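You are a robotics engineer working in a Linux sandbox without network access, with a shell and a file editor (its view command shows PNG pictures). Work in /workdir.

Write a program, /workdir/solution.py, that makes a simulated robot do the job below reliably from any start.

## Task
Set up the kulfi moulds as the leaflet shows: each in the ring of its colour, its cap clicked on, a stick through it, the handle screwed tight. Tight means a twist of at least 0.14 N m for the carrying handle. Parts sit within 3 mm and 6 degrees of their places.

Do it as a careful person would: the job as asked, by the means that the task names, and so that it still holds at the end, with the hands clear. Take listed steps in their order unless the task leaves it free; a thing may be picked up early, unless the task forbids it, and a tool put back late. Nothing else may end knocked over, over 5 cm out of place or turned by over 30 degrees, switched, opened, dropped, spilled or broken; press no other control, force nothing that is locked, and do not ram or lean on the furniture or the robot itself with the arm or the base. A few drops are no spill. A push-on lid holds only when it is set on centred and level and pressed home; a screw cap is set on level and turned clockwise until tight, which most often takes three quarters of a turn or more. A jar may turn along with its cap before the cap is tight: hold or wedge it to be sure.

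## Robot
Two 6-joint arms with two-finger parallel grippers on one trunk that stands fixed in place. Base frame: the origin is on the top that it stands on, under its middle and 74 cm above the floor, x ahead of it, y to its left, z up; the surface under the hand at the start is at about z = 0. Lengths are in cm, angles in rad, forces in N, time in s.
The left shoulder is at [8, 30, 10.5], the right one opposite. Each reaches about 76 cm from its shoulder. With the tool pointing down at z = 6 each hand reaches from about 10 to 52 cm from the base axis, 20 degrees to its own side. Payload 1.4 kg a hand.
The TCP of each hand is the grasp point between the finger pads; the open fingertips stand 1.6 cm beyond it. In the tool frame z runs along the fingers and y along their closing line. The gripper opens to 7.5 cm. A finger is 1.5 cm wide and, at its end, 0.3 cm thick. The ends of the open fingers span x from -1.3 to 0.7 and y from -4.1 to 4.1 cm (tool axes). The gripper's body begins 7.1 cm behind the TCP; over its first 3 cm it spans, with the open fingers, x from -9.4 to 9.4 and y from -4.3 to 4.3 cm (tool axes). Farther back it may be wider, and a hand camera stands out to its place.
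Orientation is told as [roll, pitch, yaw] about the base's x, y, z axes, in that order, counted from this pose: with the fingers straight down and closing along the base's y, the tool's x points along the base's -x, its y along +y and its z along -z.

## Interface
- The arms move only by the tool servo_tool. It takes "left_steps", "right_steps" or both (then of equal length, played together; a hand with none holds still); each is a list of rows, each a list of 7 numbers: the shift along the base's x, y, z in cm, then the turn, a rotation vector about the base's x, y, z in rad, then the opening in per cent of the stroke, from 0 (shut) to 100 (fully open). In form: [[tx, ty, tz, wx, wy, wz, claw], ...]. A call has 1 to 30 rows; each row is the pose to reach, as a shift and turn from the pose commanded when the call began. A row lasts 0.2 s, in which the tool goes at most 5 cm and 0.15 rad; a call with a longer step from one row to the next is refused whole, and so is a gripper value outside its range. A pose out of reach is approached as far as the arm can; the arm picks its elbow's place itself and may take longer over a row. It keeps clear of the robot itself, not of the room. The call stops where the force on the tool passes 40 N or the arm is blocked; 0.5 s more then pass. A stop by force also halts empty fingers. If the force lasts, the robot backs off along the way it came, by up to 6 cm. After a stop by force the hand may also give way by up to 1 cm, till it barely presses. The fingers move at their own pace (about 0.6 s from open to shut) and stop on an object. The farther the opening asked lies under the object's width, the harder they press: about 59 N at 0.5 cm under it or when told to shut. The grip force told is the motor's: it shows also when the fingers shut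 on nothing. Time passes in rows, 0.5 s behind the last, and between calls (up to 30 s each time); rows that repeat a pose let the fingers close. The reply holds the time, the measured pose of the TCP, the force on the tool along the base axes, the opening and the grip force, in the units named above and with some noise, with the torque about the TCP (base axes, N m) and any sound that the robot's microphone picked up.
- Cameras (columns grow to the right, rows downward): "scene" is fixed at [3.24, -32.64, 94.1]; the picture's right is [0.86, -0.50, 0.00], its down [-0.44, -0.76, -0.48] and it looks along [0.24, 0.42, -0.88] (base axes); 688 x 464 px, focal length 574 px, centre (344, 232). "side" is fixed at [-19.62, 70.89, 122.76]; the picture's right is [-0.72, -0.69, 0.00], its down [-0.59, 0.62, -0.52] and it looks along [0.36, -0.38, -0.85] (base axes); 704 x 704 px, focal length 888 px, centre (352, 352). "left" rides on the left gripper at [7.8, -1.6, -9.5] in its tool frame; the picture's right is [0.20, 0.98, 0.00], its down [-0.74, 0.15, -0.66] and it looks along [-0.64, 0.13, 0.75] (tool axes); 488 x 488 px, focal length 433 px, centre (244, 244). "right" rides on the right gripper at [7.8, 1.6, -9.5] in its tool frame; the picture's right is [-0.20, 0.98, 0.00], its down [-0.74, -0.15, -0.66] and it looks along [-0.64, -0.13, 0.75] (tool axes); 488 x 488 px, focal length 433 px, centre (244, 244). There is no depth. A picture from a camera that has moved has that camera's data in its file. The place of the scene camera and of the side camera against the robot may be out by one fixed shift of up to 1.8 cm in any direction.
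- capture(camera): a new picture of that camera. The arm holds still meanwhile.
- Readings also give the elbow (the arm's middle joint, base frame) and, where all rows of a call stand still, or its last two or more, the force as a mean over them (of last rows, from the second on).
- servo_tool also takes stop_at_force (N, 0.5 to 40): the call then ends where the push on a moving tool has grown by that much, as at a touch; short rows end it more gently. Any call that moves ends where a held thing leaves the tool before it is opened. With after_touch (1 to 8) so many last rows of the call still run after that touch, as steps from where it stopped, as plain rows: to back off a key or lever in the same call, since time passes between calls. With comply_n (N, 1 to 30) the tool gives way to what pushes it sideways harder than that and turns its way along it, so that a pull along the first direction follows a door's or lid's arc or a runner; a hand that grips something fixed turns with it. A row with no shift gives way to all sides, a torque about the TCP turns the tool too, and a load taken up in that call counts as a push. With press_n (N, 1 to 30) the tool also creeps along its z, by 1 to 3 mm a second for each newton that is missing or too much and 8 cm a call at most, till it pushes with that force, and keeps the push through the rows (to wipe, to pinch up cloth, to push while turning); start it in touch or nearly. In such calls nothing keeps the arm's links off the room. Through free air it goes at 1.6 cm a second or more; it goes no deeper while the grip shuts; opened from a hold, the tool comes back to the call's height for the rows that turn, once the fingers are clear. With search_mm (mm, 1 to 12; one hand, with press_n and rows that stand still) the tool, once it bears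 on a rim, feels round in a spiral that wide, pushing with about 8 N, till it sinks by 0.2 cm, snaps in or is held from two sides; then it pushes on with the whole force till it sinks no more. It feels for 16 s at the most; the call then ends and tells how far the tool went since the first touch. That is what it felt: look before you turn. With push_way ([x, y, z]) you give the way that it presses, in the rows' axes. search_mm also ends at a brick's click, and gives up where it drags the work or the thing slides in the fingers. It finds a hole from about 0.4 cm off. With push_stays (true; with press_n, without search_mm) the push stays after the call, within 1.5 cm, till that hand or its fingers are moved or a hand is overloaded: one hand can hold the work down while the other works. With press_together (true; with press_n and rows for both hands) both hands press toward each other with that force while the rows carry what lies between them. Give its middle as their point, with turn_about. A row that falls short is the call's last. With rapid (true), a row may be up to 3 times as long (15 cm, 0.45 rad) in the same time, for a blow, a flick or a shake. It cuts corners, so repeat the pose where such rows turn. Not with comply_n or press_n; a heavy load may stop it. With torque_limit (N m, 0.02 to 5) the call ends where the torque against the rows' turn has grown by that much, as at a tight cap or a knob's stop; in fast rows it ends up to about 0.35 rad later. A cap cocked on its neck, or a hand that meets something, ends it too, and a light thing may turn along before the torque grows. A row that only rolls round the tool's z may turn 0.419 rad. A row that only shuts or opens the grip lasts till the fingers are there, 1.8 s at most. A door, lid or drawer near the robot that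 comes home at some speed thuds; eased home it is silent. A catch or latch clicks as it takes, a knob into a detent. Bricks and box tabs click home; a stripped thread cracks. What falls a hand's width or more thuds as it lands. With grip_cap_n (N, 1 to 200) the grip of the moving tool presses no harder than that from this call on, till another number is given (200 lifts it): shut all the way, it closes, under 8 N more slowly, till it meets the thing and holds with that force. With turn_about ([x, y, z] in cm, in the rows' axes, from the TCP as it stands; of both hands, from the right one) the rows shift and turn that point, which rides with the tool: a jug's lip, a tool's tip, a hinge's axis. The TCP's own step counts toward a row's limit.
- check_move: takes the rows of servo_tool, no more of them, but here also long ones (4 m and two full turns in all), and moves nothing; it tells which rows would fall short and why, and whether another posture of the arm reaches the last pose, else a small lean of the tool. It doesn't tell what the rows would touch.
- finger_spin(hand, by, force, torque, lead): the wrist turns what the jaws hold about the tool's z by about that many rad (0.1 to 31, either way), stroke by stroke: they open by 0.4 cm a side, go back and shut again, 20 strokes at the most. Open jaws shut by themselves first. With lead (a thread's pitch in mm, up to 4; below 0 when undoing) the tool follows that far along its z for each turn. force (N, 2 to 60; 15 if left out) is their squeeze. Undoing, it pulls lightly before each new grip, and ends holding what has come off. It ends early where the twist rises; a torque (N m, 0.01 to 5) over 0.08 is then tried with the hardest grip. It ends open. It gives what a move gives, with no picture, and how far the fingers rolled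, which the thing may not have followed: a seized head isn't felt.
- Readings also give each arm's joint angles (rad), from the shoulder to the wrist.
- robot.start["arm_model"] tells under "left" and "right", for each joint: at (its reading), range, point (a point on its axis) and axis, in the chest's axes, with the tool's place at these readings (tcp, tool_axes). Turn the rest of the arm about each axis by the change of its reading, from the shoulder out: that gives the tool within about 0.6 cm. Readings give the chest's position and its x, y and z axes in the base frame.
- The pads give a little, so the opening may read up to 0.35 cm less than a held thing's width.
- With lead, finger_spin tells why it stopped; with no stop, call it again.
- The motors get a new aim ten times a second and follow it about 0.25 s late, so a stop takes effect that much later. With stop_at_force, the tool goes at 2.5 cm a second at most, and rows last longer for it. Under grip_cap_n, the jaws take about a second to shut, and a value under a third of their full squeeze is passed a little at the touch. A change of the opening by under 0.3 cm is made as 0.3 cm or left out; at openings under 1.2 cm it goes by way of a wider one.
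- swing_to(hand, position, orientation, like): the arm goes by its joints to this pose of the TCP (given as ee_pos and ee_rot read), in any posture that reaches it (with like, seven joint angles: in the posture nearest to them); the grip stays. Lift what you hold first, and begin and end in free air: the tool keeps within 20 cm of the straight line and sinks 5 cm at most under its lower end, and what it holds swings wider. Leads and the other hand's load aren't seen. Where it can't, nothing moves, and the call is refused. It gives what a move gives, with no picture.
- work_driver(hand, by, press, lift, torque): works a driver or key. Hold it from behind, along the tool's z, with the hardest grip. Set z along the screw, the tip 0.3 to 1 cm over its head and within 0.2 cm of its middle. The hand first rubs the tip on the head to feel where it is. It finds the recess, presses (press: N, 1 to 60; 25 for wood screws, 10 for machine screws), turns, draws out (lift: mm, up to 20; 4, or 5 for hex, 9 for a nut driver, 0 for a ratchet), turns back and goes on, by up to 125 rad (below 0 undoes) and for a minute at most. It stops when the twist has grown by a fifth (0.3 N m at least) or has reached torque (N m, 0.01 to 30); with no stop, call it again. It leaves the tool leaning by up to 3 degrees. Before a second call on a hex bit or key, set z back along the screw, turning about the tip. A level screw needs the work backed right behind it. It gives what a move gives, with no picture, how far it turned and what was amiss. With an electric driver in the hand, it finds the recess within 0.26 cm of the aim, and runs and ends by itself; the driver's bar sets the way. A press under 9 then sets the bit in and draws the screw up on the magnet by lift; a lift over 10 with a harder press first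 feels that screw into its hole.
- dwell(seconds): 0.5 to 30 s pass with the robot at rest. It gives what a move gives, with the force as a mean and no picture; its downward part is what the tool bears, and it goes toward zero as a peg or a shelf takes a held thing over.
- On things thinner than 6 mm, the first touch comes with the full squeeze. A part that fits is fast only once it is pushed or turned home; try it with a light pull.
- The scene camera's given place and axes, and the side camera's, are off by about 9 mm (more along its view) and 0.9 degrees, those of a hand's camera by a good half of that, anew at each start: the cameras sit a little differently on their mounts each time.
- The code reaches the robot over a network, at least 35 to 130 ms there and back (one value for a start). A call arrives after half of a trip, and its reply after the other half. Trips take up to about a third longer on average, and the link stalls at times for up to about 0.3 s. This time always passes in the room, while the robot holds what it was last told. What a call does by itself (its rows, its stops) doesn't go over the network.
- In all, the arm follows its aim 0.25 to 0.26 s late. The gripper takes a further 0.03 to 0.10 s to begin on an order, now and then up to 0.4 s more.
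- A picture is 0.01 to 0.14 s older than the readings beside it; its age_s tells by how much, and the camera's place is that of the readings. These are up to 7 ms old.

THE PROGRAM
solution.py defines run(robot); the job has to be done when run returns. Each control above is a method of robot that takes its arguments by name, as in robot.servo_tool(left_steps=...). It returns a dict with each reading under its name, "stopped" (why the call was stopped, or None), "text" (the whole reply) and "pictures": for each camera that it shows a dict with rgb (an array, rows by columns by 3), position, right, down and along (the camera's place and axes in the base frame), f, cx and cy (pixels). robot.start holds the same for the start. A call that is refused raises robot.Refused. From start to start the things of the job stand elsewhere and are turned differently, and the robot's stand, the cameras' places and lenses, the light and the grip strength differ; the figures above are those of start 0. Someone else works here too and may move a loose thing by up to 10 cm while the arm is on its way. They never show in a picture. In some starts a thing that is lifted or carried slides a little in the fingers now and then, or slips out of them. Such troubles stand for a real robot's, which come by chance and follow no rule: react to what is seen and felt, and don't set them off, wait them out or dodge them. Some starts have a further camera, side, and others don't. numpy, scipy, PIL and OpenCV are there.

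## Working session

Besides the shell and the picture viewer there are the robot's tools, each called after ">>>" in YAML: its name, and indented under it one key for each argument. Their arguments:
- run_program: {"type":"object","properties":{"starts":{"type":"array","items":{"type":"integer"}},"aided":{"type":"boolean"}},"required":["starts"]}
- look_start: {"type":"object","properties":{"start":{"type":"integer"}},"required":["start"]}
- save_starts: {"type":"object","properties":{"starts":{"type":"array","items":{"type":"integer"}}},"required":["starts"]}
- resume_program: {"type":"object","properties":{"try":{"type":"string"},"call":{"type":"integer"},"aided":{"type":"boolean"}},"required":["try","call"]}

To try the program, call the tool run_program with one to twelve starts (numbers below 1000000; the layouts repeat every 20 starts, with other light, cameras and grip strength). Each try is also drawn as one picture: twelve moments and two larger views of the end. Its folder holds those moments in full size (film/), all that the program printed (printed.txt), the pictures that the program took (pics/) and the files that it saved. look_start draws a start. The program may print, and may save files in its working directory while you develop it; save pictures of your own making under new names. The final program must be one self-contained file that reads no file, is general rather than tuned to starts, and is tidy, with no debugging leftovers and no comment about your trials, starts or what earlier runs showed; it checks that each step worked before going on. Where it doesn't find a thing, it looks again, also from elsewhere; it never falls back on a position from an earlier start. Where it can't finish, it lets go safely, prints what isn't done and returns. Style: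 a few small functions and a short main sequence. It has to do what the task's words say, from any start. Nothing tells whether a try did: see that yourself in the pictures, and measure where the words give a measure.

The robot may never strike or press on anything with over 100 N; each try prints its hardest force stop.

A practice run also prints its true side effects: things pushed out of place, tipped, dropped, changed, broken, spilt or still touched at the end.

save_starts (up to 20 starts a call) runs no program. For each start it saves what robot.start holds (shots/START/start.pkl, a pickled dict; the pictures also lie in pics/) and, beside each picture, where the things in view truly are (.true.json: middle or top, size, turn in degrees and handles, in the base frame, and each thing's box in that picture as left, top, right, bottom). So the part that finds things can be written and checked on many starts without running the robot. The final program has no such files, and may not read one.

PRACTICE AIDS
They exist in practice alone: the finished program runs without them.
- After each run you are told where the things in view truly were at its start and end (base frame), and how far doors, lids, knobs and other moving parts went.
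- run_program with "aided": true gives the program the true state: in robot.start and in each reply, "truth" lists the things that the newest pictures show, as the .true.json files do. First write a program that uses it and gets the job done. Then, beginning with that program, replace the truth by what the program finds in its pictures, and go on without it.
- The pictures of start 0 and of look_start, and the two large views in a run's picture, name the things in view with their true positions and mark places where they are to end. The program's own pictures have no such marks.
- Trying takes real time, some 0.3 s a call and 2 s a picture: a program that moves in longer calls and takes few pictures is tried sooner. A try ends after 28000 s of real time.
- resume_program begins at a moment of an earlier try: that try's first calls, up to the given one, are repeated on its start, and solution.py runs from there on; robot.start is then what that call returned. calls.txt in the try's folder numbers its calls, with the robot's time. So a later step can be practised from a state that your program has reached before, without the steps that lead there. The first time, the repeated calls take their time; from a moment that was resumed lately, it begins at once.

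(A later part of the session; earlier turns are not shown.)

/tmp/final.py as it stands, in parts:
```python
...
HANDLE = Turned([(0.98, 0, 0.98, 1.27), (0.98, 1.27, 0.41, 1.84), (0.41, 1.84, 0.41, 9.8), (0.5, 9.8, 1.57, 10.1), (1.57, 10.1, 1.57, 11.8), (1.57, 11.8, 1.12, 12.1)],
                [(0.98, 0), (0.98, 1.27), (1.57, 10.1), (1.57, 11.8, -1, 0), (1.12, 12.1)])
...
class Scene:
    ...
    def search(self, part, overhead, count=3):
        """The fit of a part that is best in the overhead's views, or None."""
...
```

```bash
cd /workdir && cat dev/w2.py dev/w3.py dev/off.py dev/t_probe3.py dev/t_noway.py dev/t_dw.py dev/t_or.py dev/dryall.sh; cat mk.sh mkfinal.sh; nproc; ls runs | tail -30
```

```text
_map=Scene.map_fixtures
def _m(s,o): VIEWS['survey']=[keepview(v) for v in o.views];_map(s,o)
Scene.map_fixtures=_m
_search=Scene.search
def _s(s,p,o,*a):
    f=_search(s,p,o,*a);ev('search',p,len(o.views),f and round(f.merit,2),f and err(placed(p,f.pose)));return f
Scene.search=_s
_cal=HandCamera.calibrate
def _c(s,*a):
    r=_cal(s,*a);ev('cal',s.arm.side,pos(r[0]),r[1].round(1),TRUTH.get('kulfi stand',{}).get('centre'));return r
HandCamera.calibrate=_c
def shapename(shape):
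    for n,x in list(globals().items()):
        if x is shape: return n
        if isinstance(x,type) and getattr(x,'top',None) is shape: return n+'.top'
    return '?'
def mark(kind,shape,shade,guess,v,slack,f):
    MARKS.append(dict(kind=kind,view=keepview(v),shape=shapename(shape),shade=shade,guess=guess,slack=slack,pose=f.pose,support=f.support,seen=f.seen,merit=getattr(f,'filled',0),uv=v.pixels(apply(f.pose,shape.outline(pos(inv(f.pose)@v.pose))[0])).astype(np.float32)))
    ev(kind,shapename(shape),shade,f'f{getattr(f,"filled",0):.2f} s{f.support:.2f} n{f.seen}',f.x[:3],(f.x[3:6]/DEG).round(1))
Fit.__init__=_fit
_lc=look_closely
def look_closely(shape,shade,guess,views,slack):
    f=_lc(shape,shade,guess,views,slack)
    for view in views: mark('fit',shape,shade,guess,view,slack,f)
    return f
_fs=Scene.fit_stand
def _f(s,view,guess,*a):
    f=_fs(s,view,guess,*a);seated=[p for p in s.moulds+s.caps+s.sticks if p.done]
    shape=Group([RING]*6+[PLATE]+[p.top for p in seated],[*RING_PLACES,(0,0,0)]+[RING_PLACES[p.ring]+p.rest*UP for p in seated])
    mark('fit',shape,'stand',guess,view,a,f);return f
Scene.fit_stand=_f
def wrap(cls,name,after=None):
    f=getattr(cls,name)
    def g(s,*a,**k):
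        r=f(s,*a,**k);ev('.'+name,*(after(s,r,*a) if after else ()));return r
    setattr(cls,name,g)
def tiltof(P): return round(np.arccos(min(1,abs(P[2,2])))/DEG)
wrap(Job,'take',lambda s,r,m,*a:(m.part,m.hand.side,'cost',round(m.cost,1),'tilt',tiltof(m.hand.pose),'w',m.hand.width,'held',pos(inv(m.hand.held))))
wrap(Job,'spot',lambda s,r,h,p,*a:(p,err(p)))
wrap(Job,'find_seat',lambda s,r,h,*a:(h.q,'tilt',tiltof(h.pose)))
wrap(Job,'let_go')
wrap(Job,'watch',lambda s,r,h,p,*a:(pos(s.other(h).pose@s.other(h).camera.mount)-p,))
wrap(Job,'straighten',lambda s,r,m:(m.part,))
wrap(Arm,'settle',lambda s,r,g,p=(0,0,0):(difference(g@shift(p),s.pose@shift(p))*[1,1,1,57,57,57],s.force))
def findstate(robot):
    import glob
    best=(9,);qs=[Arm(robot,side).q for side in('left','right')]
    for f in sorted(glob.glob('/workdir/runs/*/states.pkl'))[::-1][:40]:
        S=pickle.load(open(f,'rb'))
        for st in S:
            e=abs(st['time']-robot.start['time_s'])*.05+max(abs(q-d['q']).max() for q,d in zip(qs,st['hands']))
            if e<best[0]-1e-6: best=(e,S,st,f)
    ev('state',best[0],best[3],best[2]['time'],robot.start['time_s'])
    if best[0]>.15: raise RuntimeError('no state')
    return best[1:3]
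def restore(robot):
    S,st=findstate(robot);C0[0]=st['call'];NOW[0]=st['time']
    job=Job.__new__(Job);job.robot=robot;sc=job.scene=Scene();job.corrections=st['corr'];job.missed=[];job.setbacks=Counter()
    sc.stand,sc.spots=st['stand'],st['spots']
    if 'fixtures' in st: st['leaflet'],st['holder']=st['fixtures'][:2],st['fixtures'][2:]
    for n in('boards','leaflet','holder','clutter'): setattr(sc,n,[Solid(*x) for x in st[n]])
    for p,d in zip(sc.parts,st['parts']): vars(p).update(d)
    job.hands=[]
    for side,d,d0 in zip(('left','right'),st['hands'],S[0]['hands']):
        h=Hand.__new__(Hand);Arm.__init__(h,robot,side);c=h.camera=HandCamera.__new__(HandCamera);c.arm=h;c.mount,c.told,c.grey=d['mount'],d['told'],d['grey']
        h.base,h.offset,h.aim,h.opening,h.held,h.lookouts=d['base'],d['offset'],d['aim'],d['opening'],d['held'],d0['lookouts']
        h.part=None if d['part'] is None else sc.parts[d['part']];h.parking=np.array([1.4 if side=='left' else -1.4,.05,.95,1.4,0,0]);job.hands.append(h)
    return job
def report(job):
    st=TRUTH.get('kulfi stand');out=[]
    print(len(PICS),'pics',len(CALLS),'calls',round(NOW[0]),'s; not done:',[str(p) for p in job.scene.parts if not p.done])

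_nm=next_move
def next_move(job,parts):
    t=time.process_time();move=_nm(job,parts);move and ev('MOVE',len(STATES)-1,'call',STATES[-1]['call'],move.part,move.hand.side,round(move.cost,1),move.goal is not None and pos(move.goal),round(time.process_time()-t,1));return move
_fi=Failed.__init__
def _fail(s,*a): FAILS[0]+=1;ev('FAILED',*a);_fi(s,*a)
Failed.__init__=_fail
def work(robot):
    if robot.start['time_s']>1: job=restore(robot)
    else: job=Job(robot)
    sc=job.scene
    try:
        if sc.spots is None: job.get_ready()
        if not any(p.done for p in sc.caps):
            if not any(p.done for p in sc.moulds): job.lay_out([cap for cap in sc.caps if hemmed_in(job,cap)])
            job.install(sc.moulds);job.lay_out([sc.handle])
        if not any(p.done for p in sc.sticks): job.install(sc.caps)
        job.install(sc.sticks);job.install([sc.handle])
    except Failed as e: print('Stopped:',e)
    finally: checkpoint(job);job.finish();print(len(PICS),'pics',len(CALLS),'calls')
exec(open('/workdir/dev/l2.py').read())
def ev(*a): pass
def checkpoint(j): pass
def offline(run,k):
    S=pickle.load(open(f'/workdir/runs/{run}/states.pkl','rb'));st=S[k]
    job=Job.__new__(Job);sc=job.scene=Scene();job.corrections=st['corr'];job.missed=[];job.setbacks=Counter()
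    sc.stand,sc.spots=st['stand'],st['spots']
    if 'fixtures' in st: st['leaflet'],st['holder']=st['fixtures'][:2],st['fixtures'][2:]
    for n in('boards','leaflet','holder','clutter'): setattr(sc,n,[Solid(*x) for x in st[n]])
    for p,d in zip(sc.parts,st['parts']): vars(p).update(d)
    job.hands=[]
    for side,d,d0 in zip(('left','right'),st['hands'],S[0]['hands']):
        h=Hand.__new__(Hand);h.side=side;h.nominal=BASES[side];c=h.camera=HandCamera.__new__(HandCamera);c.arm=h;c.mount,c.told,c.grey=d['mount'],d['told'],d['grey']
        h.q,h.width,h.base,h.offset,h.aim,h.opening,h.held,h.lookouts=d['q'],d['width'],d['base'],d['offset'],d['aim'],d['opening'],d['held'],d0['lookouts']
        h.part=None if d['part'] is None else sc.parts[d['part']];h.parking=np.array([1.4 if side=='left' else -1.4,.05,.95,1.4,0,0]);job.hands.append(h)
    return job
def tiltof(P): return np.round(np.arccos(np.clip(abs(P[...,2,2]),0,1))/DEG)
exec(open('/workdir/dev/t_probe2.py').read().split('def model')[0])
keep=~((kinds=='other')&(P[:,1,3]>17.5));P=P[keep];ops=ops[keep];kinds=kinds[keep]
def body(x,c):
    # capsule along y + upright capsule
    g1=np.linalg.norm(np.stack([c[...,0]-x[0],(abs(c[...,1])-x[1]).clip(0),c[...,2]-x[2]],-1),axis=-1)-x[3]
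    g2=np.linalg.norm(np.stack([c[...,0]-x[4],c[...,1],(c[...,2]-x[5]).clip(0)],-1),axis=-1)-x[6]
    return np.stack([g1,g2],-1)
def fit(name,model,x0,n=6):
    rng=np.random.default_rng(0);best=None
    for t in range(n):
        r=least_squares(lambda x:np.r_[model(x,P).min(1),model(x,F).min(1).clip(None,0),0.02*(x-x0)],x0+rng.normal(0,1,len(x0))*(t>0),loss='soft_l1',f_scale=.2,max_nfev=60)
        if best is None or r.cost<best.cost: best=r
    print(name,round(best.cost,1),best.x,np.percentile(model(best.x,P).min(1),[1,5,25,50,75,95,99]));return best.x
b0=[0,6,1,6,0,9,6]
for op in(7.5,5,3):
    hb=hand_balls('left',op)
    fit(f'mine {op}',lambda x,P:(body(x,apply(P,hb[:,:3]))-hb[:,3,None]).reshape(len(P),-1),np.array(b0,float),2)
def m2(x,P):
    h=x[7:].reshape(-1,4);h=np.vstack([h,h[:-1]*[1,-1,1,1]]);return (body(x,apply(P,h[:,:3]))-h[:,3,None]).reshape(len(P),-1)
x=fit('sym',m2,np.array(b0+[0,3.7,0,2, -2,4,-3,3, -5,2,-7,4, 8,-1.6,-10,3.]),10)
print(np.bincount(m2(x,P).argmin(1),minlength=14).reshape(-1,2).T)
e=m2(x,P).min(1)
for i in np.argsort(-abs(e))[:10]: print(kinds[i],ops[i],round(e[i],2),pos(P[i]),P[i,:3,2],P[i,:3,0])
import sys;B=sys.argv[1:];sys.argv=['x']
exec(open('/workdir/dev/dry.py').read())
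_n2=next_move
def next_move(job,parts):
    m=_n2(job,parts)
    if m is None:
        p=parts[0];w=sys.stdout.write;w(f'{p} {p.middle} axis {p.pose[:3,2]}\n')
        w(str([(str(x),x.middle.round(1).tolist()) for x in job.scene.parts if x is not p and x.pose is not None and np.linalg.norm(x.middle-p.middle)<14])+'\n')
        for h in job.hands:
            grips=np.concatenate([p.grips(None),p.turning_grips]) if p.lying else p.grips(None);tools=squared(p.pose)@SPINS@grips[:,None];tools=tools[abs(tools[...,2,1])<.5];q=h.inverse(tools);ok=joint_room(q)>0
            room=job.room(h);w(f'{h.side} reach {ok.sum()} of {len(ok)}\n')
            if ok.any():
                g=room.gaps(q[ok],p.opening);o=np.argsort(-g.min(-1))[:5]
                for k in o:
                    j=g[k].argmin();w(f'   {g[k].min():.1f} {"own" if j==0 else pos(room.solids[j-1].pose)} tilt {tilt(tools[ok][k]):.0f} q {q[ok][k]}\n')
        raise SystemExit
    return m
for a in B:
    run,_,seed=a.partition(':');dry(run,int(seed or 0))
import sys;B=sys.argv[1:];sys.argv=['x']
exec(open('/workdir/dev/dry.py').read())
_w=Job.watch
def watch(self,hand,point,*across):
    try: r=_w(self,hand,point,*across);o=self.other(hand);w=pos(o.pose@o.camera.mount)-point;sys.stdout.write(f'ok {hand.side} {hand.part} way {w} {np.round(unit(w)@np.transpose(across),2)} q {o.q} gap {self.room(o,now=True).gaps(o.q,7.5)[-9:].round(1)}\n')
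    except Failed:
        other, cameras = self.other(hand), shift(point) @ CLOSE_UPS
        q, ways = other.inverse(cameras @ inv(other.camera.mount)), pos(cameras) - point
        ok=joint_room(q)>.05;g=self.room(other,now=True).gaps(q[ok],7.5)
        costs = 4 * ((unit(ways) @ np.transpose(across))**2).sum(1) + np.linalg.norm(ways, axis=1) / 15 + 0.15 * abs(q - other.q).sum(1) + 0.3 * (q[:, 4:]**2).sum(1)
        free=g.min(-1)>1.5;o=np.argsort(costs[ok]);rank=np.argsort(o)
        sys.stdout.write(f'FAIL {hand.side} {hand.part} pt {point} q {hand.q} reach {ok.sum()} free {free.sum()} ranks {np.sort(rank[free])[:8]} blockers {Counter((g.argmin(-1)-g.shape[1])[~free].tolist()).most_common(5)} n {g.shape[1]}\n')
        for k in np.flatnonzero(free)[np.argsort(costs[ok][free])][:40:8]: sys.stdout.write(f'    {ways[ok][k]} {q[ok][k]} c{costs[ok][k]:.1f} {np.round(unit(ways[ok][k])@np.transpose(across),2)}\n')
        raise
Job.watch=watch
for a in B:
    run,_,seed=a.partition(':');dry(run,int(seed or 0))
import sys;A=sys.argv[1:];sys.argv=['x']
exec(open('/workdir/dev/t_stick.py').read())
run=A[0];lg=L(run);job=offline(run,0);sc=job.scene
cap=sc.caps[2]
P=offline(run,22).scene.caps[2].pose
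views=[getview(run,kv,lg) for kv in lg['views']['survey']]
print([h.camera.grey for h in job.hands])
c=np.array([19.,0,1.9])
S=pickle.load(open(f'/workdir/runs/{run}/states.pkl','rb'))
m=[m for m in lg['marks'] if m['shape']=='CAP' and m['shade']=='orange' and m['view']['n'] in(330,331)][0];c=pos(m['pose'])+[0,0,1];print(c)
ims=[]
for v in views:
    uv=v.pixels(c+circle(1.6,0,12)[0]);fr=sample(v.free,uv)
    if fr.mean()<.5: continue
    rgb=sample(v.rgb,uv).astype(float).mean(0)
    print(v.picture.get('n'),rgb.round(),(chroma(rgb)-v.grey).round(2),{k:round(float(v.tint(k,uv).mean()),2) for k in SHADES if v.tint(k,uv).mean()>.05})
    u=v.pixels(c).astype(int);im=np.pad(v.rgb,((80,80),(80,80),(0,0)))[u[1]:u[1]+160,u[0]:u[0]+160];ims.append(im)
Image.fromarray(np.hstack(ims[:10])).save('/workdir/v/m.png')
#!/bin/bash
# dryall.sh seed
cd /workdir; export OMP_NUM_THREADS=1 OPENBLAS_NUM_THREADS=1
f(){ for r in "$@"; do echo -n "$r:$((S?S*100+${r##*start}:0)) "; done; }; S=$1
python3 dev/dry.py $(f 029_start40 031_start41 029_start22 031_start43 031_start44 029_start45 031_start46 029_start27 ) > /tmp/da.txt 2>&1 &
python3 dev/dry.py $(f 031_start48 029_start49 031_start51 031_start52 029_start33 029_start55 031_start56 031_start57) > /tmp/db.txt 2>&1; wait; cat /tmp/da.txt /tmp/db.txt
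#!/bin/bash
cd /workdir; cat src/[1-8]*.py dev/xq.py "$@" > solution.py
#!/bin/bash
cd /workdir; cat src/[1-9]*.py | grep -v -E '^\s*(ev|checkpoint)\(' > ${1:-solution.py}
2
029_start40
029_start45
029_start49
029_start55
030_start49
031_start41
031_start43
031_start44
031_start46
031_start48
031_start51
031_start52
031_start56
031_start57
031_start58
032_start50
032_start54
032_start59
032_start62
032_start63
032_start66
032_start67
032_start72
032_start75
032_start77
032_start78
033_start54
033_start59
033_start62
033_start63
```

```bash
cd /workdir && cat dev/ed.py dev/dry.py | head -120; grep -n -i -E 'handle' runs/032_start75/events.txt | head -5; awk '/MOVE.*handle/{f=1} f' runs/032_start75/events.txt | grep -v -E 'settle' | cut -c1-170 | tail -120 | head -100
```

```text
def edit(p,*pairs):
    p='/workdir/'+p;s=open(p).read()
    for a,b in pairs:
        assert a in s,(p,a)
        s=s.replace(a,b)
    open(p,'w').write(s)
def between_(p,a,b,new):
    p='/workdir/'+p;s=open(p).read();i=s.index(a);j=s.index(b,i) if b else len(s);open(p,'w').write(s[:i]+new+s[j:])
import sys;A=sys.argv[1:];sys.argv=['x']
exec(open('/workdir/dev/off.py').read())
import types,traceback
LOG=[];ROWS=[0];TURN=[0];JOB=[None];RNG=np.random.default_rng(1);HITS=Counter()
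def follow(s,path,rest=1,**o):
    path=np.clip(path,LOWER+.02-[0,0,.1,0,0,0],UPPER-.02);job=JOB[0];before=s.pose
    ROWS[0]+=len(path)+rest+3.5
    oth=job.other(s);g=Room(s,arm_solids(oth,oth.q)).true_gaps(path,max(s.width,1),NO_BALLS)
    if g[:,2:6].min()<3.7: HITS['other']+=1;LOG.append(f'near other {g[:,2:6].min():.1f}')
    hand=carried(s.forward(path),hand_balls(s.side,s.width));p=hand[...,:3]-pos(s.base);d=np.linalg.norm(p-p[...,2:].clip(-10.5,0)*UP,axis=-1)-hand[...,3]
    if d.min()<7: HITS['body']+=1
    s.q=s.aim=path[-1]
    if 'torque_limit' in o:
        TURN[0]-=difference(s.pose,before)[5];s.torque=np.zeros(3)
        if TURN[0]>1450*DEG:
            s.torque=np.array([0,0,-.3]);s.q=s.aim=path[0];return True
    return False
Arm.follow=follow
def grip(s,opening,force=None):
    ROWS[0]+=8;s.opening=opening;s.width=opening if opening else {Mould:4.2,Cap:5,Stick:.5,Handle:3}[type(JOB[0].cur)]
Arm.grip=grip
def press(s,*a,**k): s.snapped=True;ROWS[0]+=8
Arm.press=press;Arm.relax=lambda s:None
Job.look=lambda s,h,p=None:types.SimpleNamespace(pose=h.pose@h.camera.mount)
def spot(s,h,p,slack): s.cur=p
Job.spot=spot
def sight_load(s,h,*v):
    if not getattr(h,'slipped',1):
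        h.slipped=1;c=pos(inv(h.held))*UP;h.held=turn(1,RNG.normal()*SLIP*DEG*(.3 if h.part.thin or isinstance(h.part,Cap) else 1))@h.held
    return True
Job.sight_load=sight_load
_take=Job.take
def take(s,m,l): _take(s,m,l);m.hand.slipped=0
Job.take=take
Job.sight_seat=lambda s,v,p,sl,note=True:s.scene.seat(p)
Job.side_view=lambda s,h,seat:s.look(s.other(h))
Job.stand_views=lambda s:[s.travel(h,h.lookouts[np.argmax(h.sight_from_above(pos(s.scene.stand)[None]+9*UP)[0][:,0]*RNG.uniform(.5,1,len(h.lookouts)))]) for h in s.hands]
Job.sight_home=lambda s,p,v:0.0
Job.find_holder=lambda s:None
TRUE={}
def find(s,parts,*a):
    for p in parts: p.pose=TRUE.get(p)
Job.find=find
_sd=Job.set_down
def sd(s,h,*a): p=h.part;_sd(s,h,*a);TRUE[p]=p.pose
Job.set_down=sd
Job.seat_handle=lambda s,h,seat:s.enter(h,seat,.6)
_fi=Failed.__init__
def _fail(s,*a): LOG.append('F:'+str(a[0])+('<'+'/'.join(f.name for f in traceback.extract_stack()[-5:-2])+'>' if 'no way to' not in a[0] else ''));_fi(s,*a)
Failed.__init__=_fail
_nm=next_move
def next_move(job,parts):
    m=_nm(job,parts)
    if m: MOVES.append(m)
    if m and (m.cost>9 or VERB): LOG.append(f"{m.part}/{m.hand.side[0]}{m.cost:.0f}{'>' if m.goal is not None else ''}")
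    return m
def print_(*a): 
    if not str(a[0]).startswith('The k'): LOG.append(' '.join(map(str,a)))
def shake(job,seed):
    rng=np.random.default_rng(seed);sc=job.scene
    T=shift([rng.uniform(-2.5,2.5),rng.uniform(-7,7),0])
    def mv(L): return [Solid(T@x.pose,x.half,x.radius,x.least) for x in L]
    sc.stand=T@sc.stand@turn(2,rng.uniform(0,6.28))
    for n in('boards','leaflet','holder','clutter'): setattr(sc,n,mv(getattr(sc,n)))
    sc.spots=sc.spots+pos(T)
    for p in sc.parts: p.pose=T@p.pose
    p=(sc.moulds+sc.caps+[sc.handle])[rng.integers(13)]
    for _ in range(50):
        a=rng.uniform(0,6.28);d=rng.uniform(4,10)*np.array([np.cos(a),np.sin(a),0]);pose=sc.resting(p.shape,shift(d)@p.pose)[0];pts=apply(pose,p.shape.core)
        if min(x.gap(pts).min() for x in POLE+MOUNTS+sc.clutter+sc.things(p))>3.2: p.pose=pose;break
def dry(run,seed):
    job=JOB[0]=offline(run,0);sc=job.scene;LOG.clear();MOVES.clear();ROWS[0]=TURN[0]=0;HITS.clear();t0=time.time()
    if any(p.pose is None for p in sc.parts): return print(run,'incomplete')
    if run=='031_start52': sc.moulds[3].pose=shift([27.5,40.7,0.9])
    if seed: shake(job,seed)
    TRUE.update({p:p.pose for p in sc.parts})
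    for h in job.hands:
        h.force=h.torque=np.zeros(3);h.reply={'time_s':0};h.snapped=False;h.q=h.aim=h.parking
    for h in job.hands: h.lookouts=h.lookouts[job.room(h).gaps(h.lookouts,7.5).min(-1)>1]
    P=globals()['print'] if 'print' in globals() else None;globals()['print']=print_
    try: assemble(job)
    except Failed as e: LOG.append('STOP')
    except Exception: LOG.append(traceback.format_exc())
    job.finish();del globals()['print']
    out=[]
    for x in LOG:
        if x.startswith('Mishap') and out and out[-1].endswith(x[8:]): out[-1]+='!';continue
        if not out or out[-1]!=x: out.append(x)
    print(run,seed,pos(sc.stand)[:2].round(),'OK' if all(p.done and p.tight for p in sc.parts) else 'FAIL',len(MOVES),'mv',round(ROWS[0]*.2),'s cpu',round(time.time()-t0),dict(HITS),'; '.join(out)[:WIDTH],flush=True)
def assemble(job):
    sc=job.scene
    job.lay_out([cap for cap in sc.caps if hemmed_in(job,cap)]);job.install(sc.moulds);job.lay_out([sc.handle])
    for parts in(sc.caps,sc.sticks,[sc.handle]): job.install(parts)
MOVES=[];SLIP=5;VERB=os.environ.get('VERB');WIDTH=int(os.environ.get('W',420))
for a in A:
    run,_,seed=a.partition(':');dry(run,int(seed or 0))
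34:c71 p27 t192 search handle 25 0.72 
186:c274 p57 t505 MOVE 8 call 274 handle left 5.1 [21.72 50.27  1.85] 1.3
187:c277 p58 t520 fit HANDLE white f0.93 s0.63 n144 [ 0.01 -0.32  0.06] [-0.2  0.1 -1. ]
188:c277 p58 t520 .spot handle 
189:c279 p59 t521 fit HANDLE white f0.93 s0.63 n138 [-0.06  0.03  0.02] [ 0.1 -0.1  0. ]
c1200 p295 t2272 fit CAP yellow f0.69 s0.74 n179 [-0.09 -0.1   0.04] [ 1.2 -1.2 -0. ]
c1200 p295 t2272 fit CAP yellow f0.69 s0.74 n179 [-0.09 -0.1   0.04] [ 1.2 -1.2 -0. ]
c1200 p295 t2272 fit CAP yellow f0.69 s0.74 n179 [-0.09 -0.1   0.04] [ 1.2 -1.2 -0. ]
c1200 p295 t2272 inspect yellow cap 0.74 0.69 [-0.13 -0.14  0.04]
c1200 p295 t2272 fit CAP green f0.98 s0.73 n265 [-0.02  0.02 -0.04] [ 0.8 -1.  -0. ]
c1200 p295 t2272 fit CAP green f0.98 s0.73 n265 [-0.02  0.02 -0.04] [ 0.8 -1.  -0. ]
c1200 p295 t2272 fit CAP green f0.98 s0.73 n265 [-0.02  0.02 -0.04] [ 0.8 -1.  -0. ]
c1200 p295 t2272 fit CAP green f0.98 s0.73 n265 [-0.02  0.02 -0.04] [ 0.8 -1.  -0. ]
c1200 p295 t2272 inspect green cap 0.73 0.98 [-0.05 -0.01 -0.04]
c1221 p305 t2322 search orange cap 10 0.12 
c1221 p305 t2322 search handle 10 0.2 
c1242 p315 t2376 search orange cap 20 0.12 
c1242 p315 t2376 search handle 20 0.36 
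c1275 p329 t2450 MOVE 30 call 1190 handle right 5.6 False 0.0
c1280 p330 t2472 fit HANDLE white f0.02 s0.29 n43 [-0.27  0.38  0.2 ] [-1.1  0.   0. ]
c1280 p330 t2472 .spot handle 
c1282 p331 t2473 fit HANDLE white f0.56 s0.16 n62 [-0.16 -0.07  0.04] [0.2 0.9 0.1]
c1282 p331 t2473 .spot handle 
c1284 p331 t2477 FAILED the right hand hasn't got the handle
c1287 p331 t2481 .let_go
c1289 p332 t2486 fit ? stand f0.00 s0.57 n827 [-0.18 -0.2   0.2 ] [-1.   0.3 -0.4]
c1291 p333 t2489 fit ? stand f0.00 s0.63 n966 [-0.24  0.1   0.07] [-0.7  1.  -0.3]
c1293 p334 t2492 fit ? stand f0.00 s0.54 n329 [ 0.07 -0.08  0.43] [-1.1  1.6  2.7]
c1295 p335 t2494 fit ? stand f0.00 s0.64 n1139 [ 0.31 -0.02  0.12] [-0.4  0.7  2.7]
c1295 p335 t2494 fit HANDLE white f0.50 s0.31 n333 [-0.23 -0.44 -0.39] [-0.3 -1.4 -0. ]
c1295 p335 t2494 fit HANDLE white f0.50 s0.31 n333 [-0.23 -0.44 -0.39] [-0.3 -1.4 -0. ]
c1295 p335 t2494 fit HANDLE white f0.50 s0.31 n333 [-0.23 -0.44 -0.39] [-0.3 -1.4 -0. ]
c1295 p335 t2494 fit HANDLE white f0.50 s0.31 n333 [-0.23 -0.44 -0.39] [-0.3 -1.4 -0. ]
c1295 p335 t2494 inspect handle 0.31 0.5 [-0.52 -0.37 -0.39]
c1295 p335 t2494 fit CAP pink f0.69 s0.72 n139 [-0.19 -0.12  0.13] [ 1.5 -1.4 -0. ]
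c1295 p335 t2494 fit CAP pink f0.69 s0.72 n139 [-0.19 -0.12  0.13] [ 1.5 -1.4 -0. ]
c1295 p335 t2494 fit CAP pink f0.69 s0.72 n139 [-0.19 -0.12  0.13] [ 1.5 -1.4 -0. ]
c1295 p335 t2494 fit CAP pink f0.69 s0.72 n139 [-0.19 -0.12  0.13] [ 1.5 -1.4 -0. ]
c1295 p335 t2494 inspect pink cap 0.72 0.69 [-0.24 -0.16  0.13]
c1295 p335 t2494 fit CAP blue f0.96 s0.66 n151 [-0.07 -0.22  0.04] [ 0.4 -1.3  0. ]
c1295 p335 t2494 fit CAP blue f0.96 s0.66 n151 [-0.07 -0.22  0.04] [ 0.4 -1.3  0. ]
c1295 p335 t2494 fit CAP blue f0.96 s0.66 n151 [-0.07 -0.22  0.04] [ 0.4 -1.3  0. ]
c1295 p335 t2494 fit CAP blue f0.96 s0.66 n151 [-0.07 -0.22  0.04] [ 0.4 -1.3  0. ]
c1295 p335 t2494 inspect blue cap 0.66 0.96 [-0.12 -0.24  0.04]
c1295 p335 t2494 fit CAP orange f0.62 s0.51 n257 [-1.27 -0.64  0.01] [-1.3  1.6 -0. ]
c1295 p335 t2494 fit CAP orange f0.62 s0.51 n257 [-1.27 -0.64  0.01] [-1.3  1.6 -0. ]
c1295 p335 t2494 fit CAP orange f0.62 s0.51 n257 [-1.27 -0.64  0.01] [-1.3  1.6 -0. ]
c1295 p335 t2494 fit CAP orange f0.62 s0.51 n257 [-1.27 -0.64  0.01] [-1.3  1.6 -0. ]
c1295 p335 t2494 inspect orange cap 0.51 0.62 [-1.22 -0.6   0.01]
c1295 p335 t2494 fit CAP white f0.97 s0.59 n272 [-0.06 -0.16  0.08] [ 2.6  0.  -0. ]
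c1295 p335 t2494 fit CAP white f0.97 s0.59 n272 [-0.06 -0.16  0.08] [ 2.6  0.  -0. ]
c1295 p335 t2494 fit CAP white f0.97 s0.59 n272 [-0.06 -0.16  0.08] [ 2.6  0.  -0. ]
c1295 p335 t2494 fit CAP white f0.97 s0.59 n272 [-0.06 -0.16  0.08] [ 2.6  0.  -0. ]
c1295 p335 t2494 inspect white cap 0.59 0.97 [-0.06 -0.24  0.07]
c1295 p335 t2494 fit CAP yellow f0.63 s0.76 n132 [-0.02 -0.02 -0.12] [ 2.1 -1.7  0. ]
c1295 p335 t2494 fit CAP yellow f0.63 s0.76 n132 [-0.02 -0.02 -0.12] [ 2.1 -1.7  0. ]
c1295 p335 t2494 fit CAP yellow f0.63 s0.76 n132 [-0.02 -0.02 -0.12] [ 2.1 -1.7  0. ]
c1295 p335 t2494 fit CAP yellow f0.63 s0.76 n132 [-0.02 -0.02 -0.12] [ 2.1 -1.7  0. ]
c1295 p335 t2494 inspect yellow cap 0.76 0.63 [-0.07 -0.09 -0.12]
c1295 p335 t2494 fit CAP green f0.82 s0.73 n170 [-0.07 -0.01  0.03] [2.6 0.3 0. ]
c1295 p335 t2494 fit CAP green f0.82 s0.73 n170 [-0.07 -0.01  0.03] [2.6 0.3 0. ]
c1295 p335 t2494 fit CAP green f0.82 s0.73 n170 [-0.07 -0.01  0.03] [2.6 0.3 0. ]
c1295 p335 t2494 fit CAP green f0.82 s0.73 n170 [-0.07 -0.01  0.03] [2.6 0.3 0. ]
c1295 p335 t2494 inspect green cap 0.73 0.82 [-0.05 -0.09  0.03]
c1316 p345 t2538 search handle 10 0.16 
c1341 p355 t2594 search handle 20 0.16 
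c1363 p364 t2650 Traceback (most recent call last):
  File "solution.py", line 2225, in work
    job.install(sc.sticks);job.install([sc.handle])
                           ~~~~~~~~~~~^^^^^^^^^^^^^
  File "solution.py", line 2048, in install
    faulty, rounds = self.inspect(parts + [cap for cap in self.scene.caps if cap.done and cap not in parts]), rounds + 1
                     ~~~~~~~~~~~~^^^^^^^^^^^^^^^^^^^^^^^^^^^^^^^^^^^^^^^^^^^^^^^^^^^^^^^^^^^^^^^^^^^^^^^^^^^
  File "solution.py", line 1972, in inspect
    self.find(missing, [], (0.58, 0.52, 0.48))
    ~~~~~~~~~^^^^^^^^^^^^^^^^^^^^^^^^^^^^^^^^^
  File "solution.py", line 1566, in find
    views = views + list(self.scan(points, need + 0.3, 5))
                    ~~~~^^^^^^^^^^^^^^^^^^^^^^^^^^^^^^^^^^
  File "solution.py", line 1460, in scan
    view = self.look_from(hand, hand.lookouts[best])
  File "solution.py", line 1404, in look_from
    return self.without_loads(self.look(hand))
                              ~~~~~~~~~^^^^^^
  File "solution.py", line 1396, in look
    picture = picture or self.robot.capture(camera=hand.side)["pictures"][hand.side]
                         ~~~~~~~~~~~~~~~~~~^^^^^^^^^^^^^^^^^^
  File "solution.py", line 2099, in f
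    if NOW[0]-T0[0]>BUDGET[0] or FAILS[0]>BUDGET[1]: raise KeyboardInterrupt('dev budget')
                                                     ^^^^^^^^^^^^^^^^^^^^^^^^^^^^^^^^^^^^^
KeyboardInterrupt: dev budget

During handling of the above exception, another exception occurred:

Traceback (most recent call last):
  File "solution.py", line 2134, in run
    try: work(robot)
         ~~~~^^^^^^^
  File "solution.py", line 2227, in work
    finally: checkpoint(job);job.finish();print(len(PICS),'pics',len(CALLS),'calls')
                             ~~~~~~~~~~^^
  File "solution.py", line 2078, in finish
    self.park(hand)
    ~~~~~~~~~^^^^^^
  File "solution.py", line 1389, in park
```

```bash
cd /workdir && python3 - <<'E'
import re
for r in ('75','66','50','54','63','72','59'):
    L=open(f'runs/032_start{r}/events.txt').read().split('\n')
    k=[i for i,l in enumerate(L) if re.search(r'MOVE.* handle .*False',l)]
    if not k: continue
    print('==',r)
    n=0
    for l in L[k[0]:]:
        if re.search(r'\.take|\.watch|miss|FAILED|handle \[|dipped|fit HANDLE',l):
            if 'fit HANDLE' in l and r!='75': continue
            print(l[:140]);n+=1
        if ' turn ' in l or n>(62 if r=='75' else 22): break
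E
```

```text
== 75
c786 p153 t1306 fit HANDLE white f0.87 s0.85 n80 [ 0.13  0.03 -0.41] [0.4 0.4 0.5]
c788 p154 t1307 fit HANDLE white f0.92 s0.88 n74 [-0.09  0.08 -0.14] [-0.3 -0.3  0.3]
c791 p154 t1312 .take handle left cost 2.6 tilt 29 w 3.02 held [-0.65  0.   11.15]
c793 p155 t1317 fit HANDLE white f0.93 s0.94 n46 [ 0.22  0.04 -0.18] [ 0.1 -0.  -0.1]
c796 p155 t1331 .watch [-14.09 -22.13   5.09]
c803 p156 t1340 .watch [-11.28 -21.64  29.16]
c804 p157 t1340 fit HANDLE white f0.91 s0.80 n113 [ 0.16 -0.41 -0.12] [ 0.2 -0.3 -0.4]
c804 p157 t1340 fit HANDLE white f0.91 s0.80 n113 [ 0.16 -0.41 -0.12] [ 0.2 -0.3 -0.4]
c804 p157 t1340 miss [-0.48 -0.26] 1.8 [-0.96 -0.55]
c809 p158 t1346 .watch [-11.   -21.79  28.73]
c810 p159 t1346 fit HANDLE white f0.73 s0.77 n107 [-0.5  -0.45 -0.13] [-0.1 -0.2  0.2]
c810 p159 t1346 fit HANDLE white f0.73 s0.77 n107 [-0.5  -0.45 -0.13] [-0.1 -0.2  0.2]
c810 p159 t1346 miss [-0.25 -0.38] 1.45 [0.31 0.55]
c818 p160 t1356 .watch [-10.96 -15.87  32.56]
c819 p161 t1356 fit HANDLE white f0.80 s0.67 n121 [0.52 0.45 0.14] [-0.   0.4  0.1]
c819 p161 t1356 fit HANDLE white f0.80 s0.67 n121 [0.52 0.45 0.14] [-0.   0.4  0.1]
c819 p161 t1356 miss [0.17 0.35] 0.25 [ 0.94 -0.56]
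c825 p162 t1362 .watch [-10.96 -15.87  32.56]
c826 p163 t1362 fit HANDLE white f0.83 s0.63 n126 [-0.09 -0.14  0.01] [ 0.2  0.2 -0.4]
c826 p163 t1362 fit HANDLE white f0.83 s0.63 n126 [-0.09 -0.14  0.01] [ 0.2  0.2 -0.4]
c826 p163 t1362 fit HANDLE white f0.01 s0.51 n104 [0.61 1.   0.66] [-0.4  0.3  0.1]
c826 p163 t1362 fit HANDLE white f0.01 s0.51 n104 [0.61 1.   0.66] [-0.4  0.3  0.1]
c826 p163 t1362 fit HANDLE white f0.01 s0.52 n102 [-0.7   0.78  0.04] [-0.8  1.4  0.3]
c826 p163 t1362 fit HANDLE white f0.01 s0.52 n102 [-0.7   0.78  0.04] [-0.8  1.4  0.3]
c826 p163 t1362 fit HANDLE white f0.37 s0.41 n98 [ 0.13 -0.77 -1.33] [ 0.3  2.7 -0.2]
c826 p163 t1362 fit HANDLE white f0.37 s0.41 n98 [ 0.13 -0.77 -1.33] [ 0.3  2.7 -0.2]
c826 p163 t1362 fit HANDLE white f0.36 s0.49 n102 [ 1.06 -0.3  -1.62] [ 0.2  8.1 -0.2]
c826 p163 t1362 fit HANDLE white f0.36 s0.49 n102 [ 1.06 -0.3  -1.62] [ 0.2  8.1 -0.2]
c826 p163 t1362 fit HANDLE white f0.94 s0.51 n126 [-0.32 -0.9  -1.89] [-0.3  3.5  0.4]
c826 p163 t1362 fit HANDLE white f0.94 s0.51 n126 [-0.32 -0.9  -1.89] [-0.3  3.5  0.4]
c826 p163 t1362 fit HANDLE white f0.83 s0.63 n126 [-0.18 -0.2  -0.04] [ 0.2  0.3 -0.3]
c826 p163 t1362 fit HANDLE white f0.83 s0.63 n126 [-0.18 -0.2  -0.04] [ 0.2  0.3 -0.3]
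c826 p163 t1362 fit HANDLE white f0.93 s0.45 n154 [-1.32 -0.67 -0.18] [ 0.2  2.2 -0.5]
c826 p163 t1362 fit HANDLE white f0.93 s0.45 n154 [-1.32 -0.67 -0.18] [ 0.2  2.2 -0.5]
c826 p163 t1362 fit HANDLE white f0.89 s0.34 n214 [-0.16 -0.68  1.55] [ 0.2 -1.  -0.7]
c826 p163 t1362 fit HANDLE white f0.89 s0.34 n214 [-0.16 -0.68  1.55] [ 0.2 -1.  -0.7]
c826 p163 t1362 fit HANDLE white f0.44 s0.31 n208 [-0.73 -0.45  1.6 ] [-0.1 -0.9  0.7]
c826 p163 t1362 fit HANDLE white f0.44 s0.31 n208 [-0.73 -0.45  1.6 ] [-0.1 -0.9  0.7]
c826 p163 t1362 fit HANDLE white f0.38 s0.45 n52 [ 0.02  0.37 -0.96] [-0.   0.9 -0. ]
c826 p163 t1362 fit HANDLE white f0.38 s0.45 n52 [ 0.02  0.37 -0.96] [-0.   0.9 -0. ]
c826 p163 t1362 fit HANDLE white f0.25 s0.50 n120 [0.5  1.76 1.56] [0.1 4.2 0.5]
c826 p163 t1362 fit HANDLE white f0.25 s0.50 n120 [0.5  1.76 1.56] [0.1 4.2 0.5]
c826 p163 t1362 miss [-0.08 -0.11] 0.85 [0.07 0.67]
c829 p164 t1388 .watch [-10.96 -15.87  32.56]
c830 p165 t1388 fit HANDLE white f0.76 s0.65 n126 [-0.03  0.06  0.03] [ 0.  -0.4 -0.1]
c830 p165 t1388 fit HANDLE white f0.76 s0.65 n126 [-0.03  0.06  0.03] [ 0.  -0.4 -0.1]
c830 p165 t1388 fit HANDLE white f0.01 s0.53 n94 [-0.89 -0.64 -0.83] [-0.3  0.6  0.1]
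c830 p165 t1388 fit HANDLE white f0.01 s0.53 n94 [-0.89 -0.64 -0.83] [-0.3  0.6  0.1]
c830 p165 t1388 fit HANDLE white f0.01 s0.52 n105 [-0.31  0.9   0.32] [-0.2  1.1  0.1]
c830 p165 t1388 fit HANDLE white f0.01 s0.52 n105 [-0.31  0.9   0.32] [-0.2  1.1  0.1]
c830 p165 t1388 fit HANDLE white f0.41 s0.38 n128 [ 1.13 -0.27 -0.56] [ 0.2 -1.1 -0.1]
c830 p165 t1388 fit HANDLE white f0.41 s0.38 n128 [ 1.13 -0.27 -0.56] [ 0.2 -1.1 -0.1]
c830 p165 t1388 fit HANDLE white f0.37 s0.43 n116 [-0.81 -0.41 -0.13] [-0.6  1.5  0.5]
c830 p165 t1388 fit HANDLE white f0.37 s0.43 n116 [-0.81 -0.41 -0.13] [-0.6  1.5  0.5]
c830 p165 t1388 fit HANDLE white f0.94 s0.52 n121 [ 0.15 -0.5  -1.73] [-0.3  4.3  0.4]
c830 p165 t1388 fit HANDLE white f0.94 s0.52 n121 [ 0.15 -0.5  -1.73] [-0.3  4.3  0.4]
c830 p165 t1388 fit HANDLE white f0.77 s0.66 n126 [0.27 0.25 0.17] [ 0.1 -0.5 -0.2]
c830 p165 t1388 fit HANDLE white f0.77 s0.66 n126 [0.27 0.25 0.17] [ 0.1 -0.5 -0.2]
c830 p165 t1388 fit HANDLE white f0.90 s0.46 n165 [-0.24  0.21  0.27] [-0.2  2.6  0.6]
c830 p165 t1388 fit HANDLE white f0.90 s0.46 n165 [-0.24  0.21  0.27] [-0.2  2.6  0.6]
c830 p165 t1388 fit HANDLE white f0.83 s0.36 n183 [-1.64 -0.82  1.26] [ 0.2 -3.6 -0.5]
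c830 p165 t1388 fit HANDLE white f0.83 s0.36 n183 [-1.64 -0.82  1.26] [ 0.2 -3.6 -0.5]
c830 p165 t1388 fit HANDLE white f0.43 s0.28 n207 [-0.08 -0.24  1.69] [-0.  -0.9  0. ]
== 66
c953 p196 t1628 .take handle left cost 4.0 tilt 25 w 3.03 held [-0.58  0.   11.08]
c958 p197 t1646 .watch [-13.62 -22.22   4.76]
c966 p198 t1655 .watch [-15.42 -18.76  28.71]
c967 p199 t1655 miss [-0.99 -0.  ] 1.69 [2.62 5.45]
c970 p200 t1682 .watch [-15.29 -18.93  28.8 ]
c971 p201 t1682 miss [0.18 0.09] 0.68 [-0.53 -0.53]
c976 p202 t1710 .watch [-15.29 -18.93  28.8 ]
c977 p203 t1710 miss [-0.16 -0.23] 0.91 [-0.83  0.23]
c982 p204 t1716 .watch [-15.29 -18.93  28.8 ]
c983 p205 t1716 miss [-0.23 -0.  ] 0.82 [0.18 0.03]
c988 p206 t1722 .watch [-15.29 -18.93  28.8 ]
c989 p207 t1722 miss [-0.24 -0.33] 1.46 [0.67 0.2 ]
c996 p207 t1733 dipped [ 1.61 -1.16  7.15] [-2.2  1.6  6. ]
c1004 p208 t1740 .watch [-15.29 -18.93  28.8 ]
c1005 p209 t1740 miss [-2.06  0.21] 3.35 [7.12 9.62]
c1012 p210 t1749 .watch [-12.75 -15.88  24.  ]
c1013 p211 t1749 miss [-0.26 -0.27] 1.23 [1.13 1.25]
c1020 p212 t1779 .watch [-12.75 -15.88  24.  ]
c1021 p213 t1779 miss [-0.03 -0.09] 0.88 [-0.35 -1.43]
c1028 p213 t1812 dipped [ 1.62 -0.91  7.36] [-2.5  1.2  5.7]
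c1033 p214 t1817 .watch [-12.75 -15.88  24.  ]
c1034 p215 t1817 miss [-0.01  1.53] 0.52 [2.08 3.49]
c1038 p216 t1847 .watch [-16.37  -9.93  32.29]
== 50
c799 p169 t1378 .take handle right cost 7.8 tilt 17 w 3.06 held [-0.76  0.   10.92]
c804 p170 t1395 .watch [-17.06  29.09  21.47]
c807 p171 t1401 .watch [-15.93  18.68  28.85]
c808 p172 t1401 miss [-1.75  1.27] 2.69 [-0.63  2.4 ]
c817 p173 t1412 .watch [-12.98  15.86  24.01]
c818 p174 t1412 miss [-0.31 -0.19] 1.49 [0.01 0.43]
c821 p175 t1416 .watch [-12.98  15.86  24.01]
c822 p176 t1416 miss [-0.31  0.23] 1.12 [-0.85  0.65]
c830 p177 t1425 .watch [-12.98  15.86  24.01]
c831 p178 t1425 miss [-0.   -0.08] 0.71 [-0.1   0.86]
c838 p178 t1435 dipped [1.61 0.63 6.97] [-3.4 -0.4  5.7]
c848 p179 t1445 .watch [-12.98  15.86  24.01]
c849 p180 t1445 miss [-0.28 -0.38] 1.47 [-1.19  2.8 ]
c856 p181 t1453 .watch [-12.98  15.86  24.01]
c857 p182 t1453 miss [-0.22  0.16] 1.01 [-0.88  0.44]
c863 p183 t1460 .watch [-12.98  15.86  24.01]
c864 p184 t1460 miss [ 0.29 -0.06] 0.54 [-0.47 -0.45]
c869 p185 t1466 .watch [-12.98  15.86  24.01]
c870 p186 t1466 miss [ 0.33 -0.14] 0.43 [-0.49 -0.1 ]
c876 p187 t1472 .watch [-12.98  15.86  24.01]
c877 p188 t1472 miss [ 0.29 -0.1 ] 0.49 [-0.32 -0.32]
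c883 p188 t1481 dipped [1.25 0.35 6.73] [-4.  -0.1  4.6]
c891 p189 t1489 .watch [-12.98  15.86  24.01]
== 54
c987 p192 t1634 .take handle left cost 4.2 tilt 24 w 3.02 held [-0.63  0.   11.07]
c993 p193 t1655 .watch [-15.14 -26.41  22.2 ]
c1000 p194 t1665 .watch [  6.81 -21.42  30.23]
c1001 p195 t1665 miss [-0.24  0.3 ] 1.84 [-1.22 -2.1 ]
c1010 p196 t1706 .watch [-15.13 -18.96  28.66]
c1011 p197 t1706 miss [ 0.02 -0.  ] 0.83 [-0.22  0.8 ]
c1018 p197 t1716 dipped [ 0.98 -0.4   6.58] [-2.7  1.1  1.5]
c1026 p198 t1730 .watch [ 12.46 -22.14   7.84]
c1027 p199 t1730 miss [-0.2   0.42] 1.67 [1.57 0.31]
c1033 p200 t1764 .watch [-14.42 -23.2   25.81]
c1034 p201 t1764 miss [-0.04 -0.05] 0.66 [-0.39 -0.19]
c1041 p201 t1773 dipped [-0.21  0.07  5.85] [ 0.9 -0.4  1.2]
c1043 p201 t1776 handle [-0.34  0.08  5.69] [ 1.3 -0.4  5. ]
== 63
c836 p171 t1464 .take handle left cost 2.9 tilt 13 w 3.04 held [-0.77  0.   11.12]
c841 p172 t1482 .watch [-15.05 -26.27  22.25]
c848 p173 t1492 .watch [ 12.52 -22.17   7.77]
c849 p174 t1492 miss [-0.38  0.09] 1.66 [-0.   -1.05]
c858 p175 t1508 .watch [-11.84 -21.17  20.25]
c859 p176 t1508 miss [ 0.03 -0.09] 1.15 [-0.28 -0.3 ]
c863 p176 t1535 dipped [-0.28  0.13  5.84] [-0.3 -1.4 -1.4]
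c865 p176 t1538 handle [-0.36  0.28  5.57] [ 2.2 -4.   3.4]
== 72
c806 p160 t1336 .take handle left cost 3.7 tilt 30 w 3.05 held [-0.63  0.   11.05]
c812 p161 t1358 .watch [-13.62 -22.14   4.81]
c820 p162 t1368 .watch [-15.38 -18.98  28.85]
c821 p163 t1368 miss [-0.73  0.13] 1.75 [1.36 4.31]
c828 p164 t1382 .watch [ 12.71 -22.04   7.83]
c829 p165 t1382 miss [0.06 0.12] 0.81 [-0.43 -0.75]
c832 p166 t1391 .watch [-14.24 -23.27  25.53]
c833 p167 t1391 miss [0.04 0.09] 0.8 [-0.79 -0.77]
c836 p167 t1396 dipped [-0.22 -0.03  5.87] [ 1.7  0.6 -0.7]
c838 p167 t1399 handle [-0.17  0.15  5.76] [ 3.5 -0.7  6. ]
== 59
c471 p128 t960 .take white cap left cost 2.8 tilt 7 w 4.92 held [-0.22  0.    1.64]
c478 p130 t966 miss [0.04 0.04] 1.54 [ 0.18 -0.06]
c482 p130 t972 dipped [ 0.14 -0.26  9.02] [-0.8  1.   8.7]
c495 p132 t990 .take yellow cap left cost 2.9 tilt 14 w 5.02 held [-0.46  0.    1.57]
c502 p134 t999 miss [0.14 0.28] 1.44 [0.02 0.35]
c507 p135 t1004 miss [ 0.07 -0.03] 1.61 [-0.81 -0.46]
c513 p135 t1011 dipped [ 0.02 -0.1   8.96] [-1.   1.3  1.7]
c529 p137 t1034 .take pink cap left cost 4.5 tilt 25 w 5.02 held [-0.49  0.    1.58]
c537 p139 t1044 miss [-0.02  0.07] 1.54 [ 0.19 -0.24]
c544 p139 t1052 dipped [-0.24 -0.01  8.98] [0.7 0.5 2.2]
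c560 p141 t1086 .take blue cap right cost 3.5 tilt 32 w 4.98 held [-0.37  0.    1.74]
c579 p144 t1128 .take blue cap left cost 2.8 tilt 7 w 4.98 held [-0.34  0.    1.68]
c586 p146 t1135 miss [-0.    0.02] 1.58 [ 0.47 -0.23]
c590 p146 t1141 dipped [ 0.06 -0.03  8.94] [-0.4 -0.6  2.6]
c605 p148 t1170 .take green cap right cost 10.9 tilt 30 w 5.02 held [-0.65  0.    1.57]
c614 p150 t1182 miss [-0.2   0.04] 1.4 [-1.75 -0.95]
c619 p151 t1186 miss [ 0.06 -0.22] 1.2 [-2.65 -0.48]
c624 p152 t1190 miss [-0.09  0.06] 1.56 [-0.13  0.37]
c631 p152 t1199 dipped [0.12 0.12 9.45] [-2.3 -3.   1.4]
c636 p153 t1205 miss [ 0.03 -0.13] 1.39 [-1.02  1.1 ]
c643 p153 t1214 dipped [-0.05  0.12  9.43] [-2.5 -5.   1.2]
c651 p154 t1222 miss [-0.15 -0.13] 1.35 [-1.02  2.14]
c657 p155 t1228 miss [ 0.19 -0.21] 1.49 [-0.2   0.65]
```

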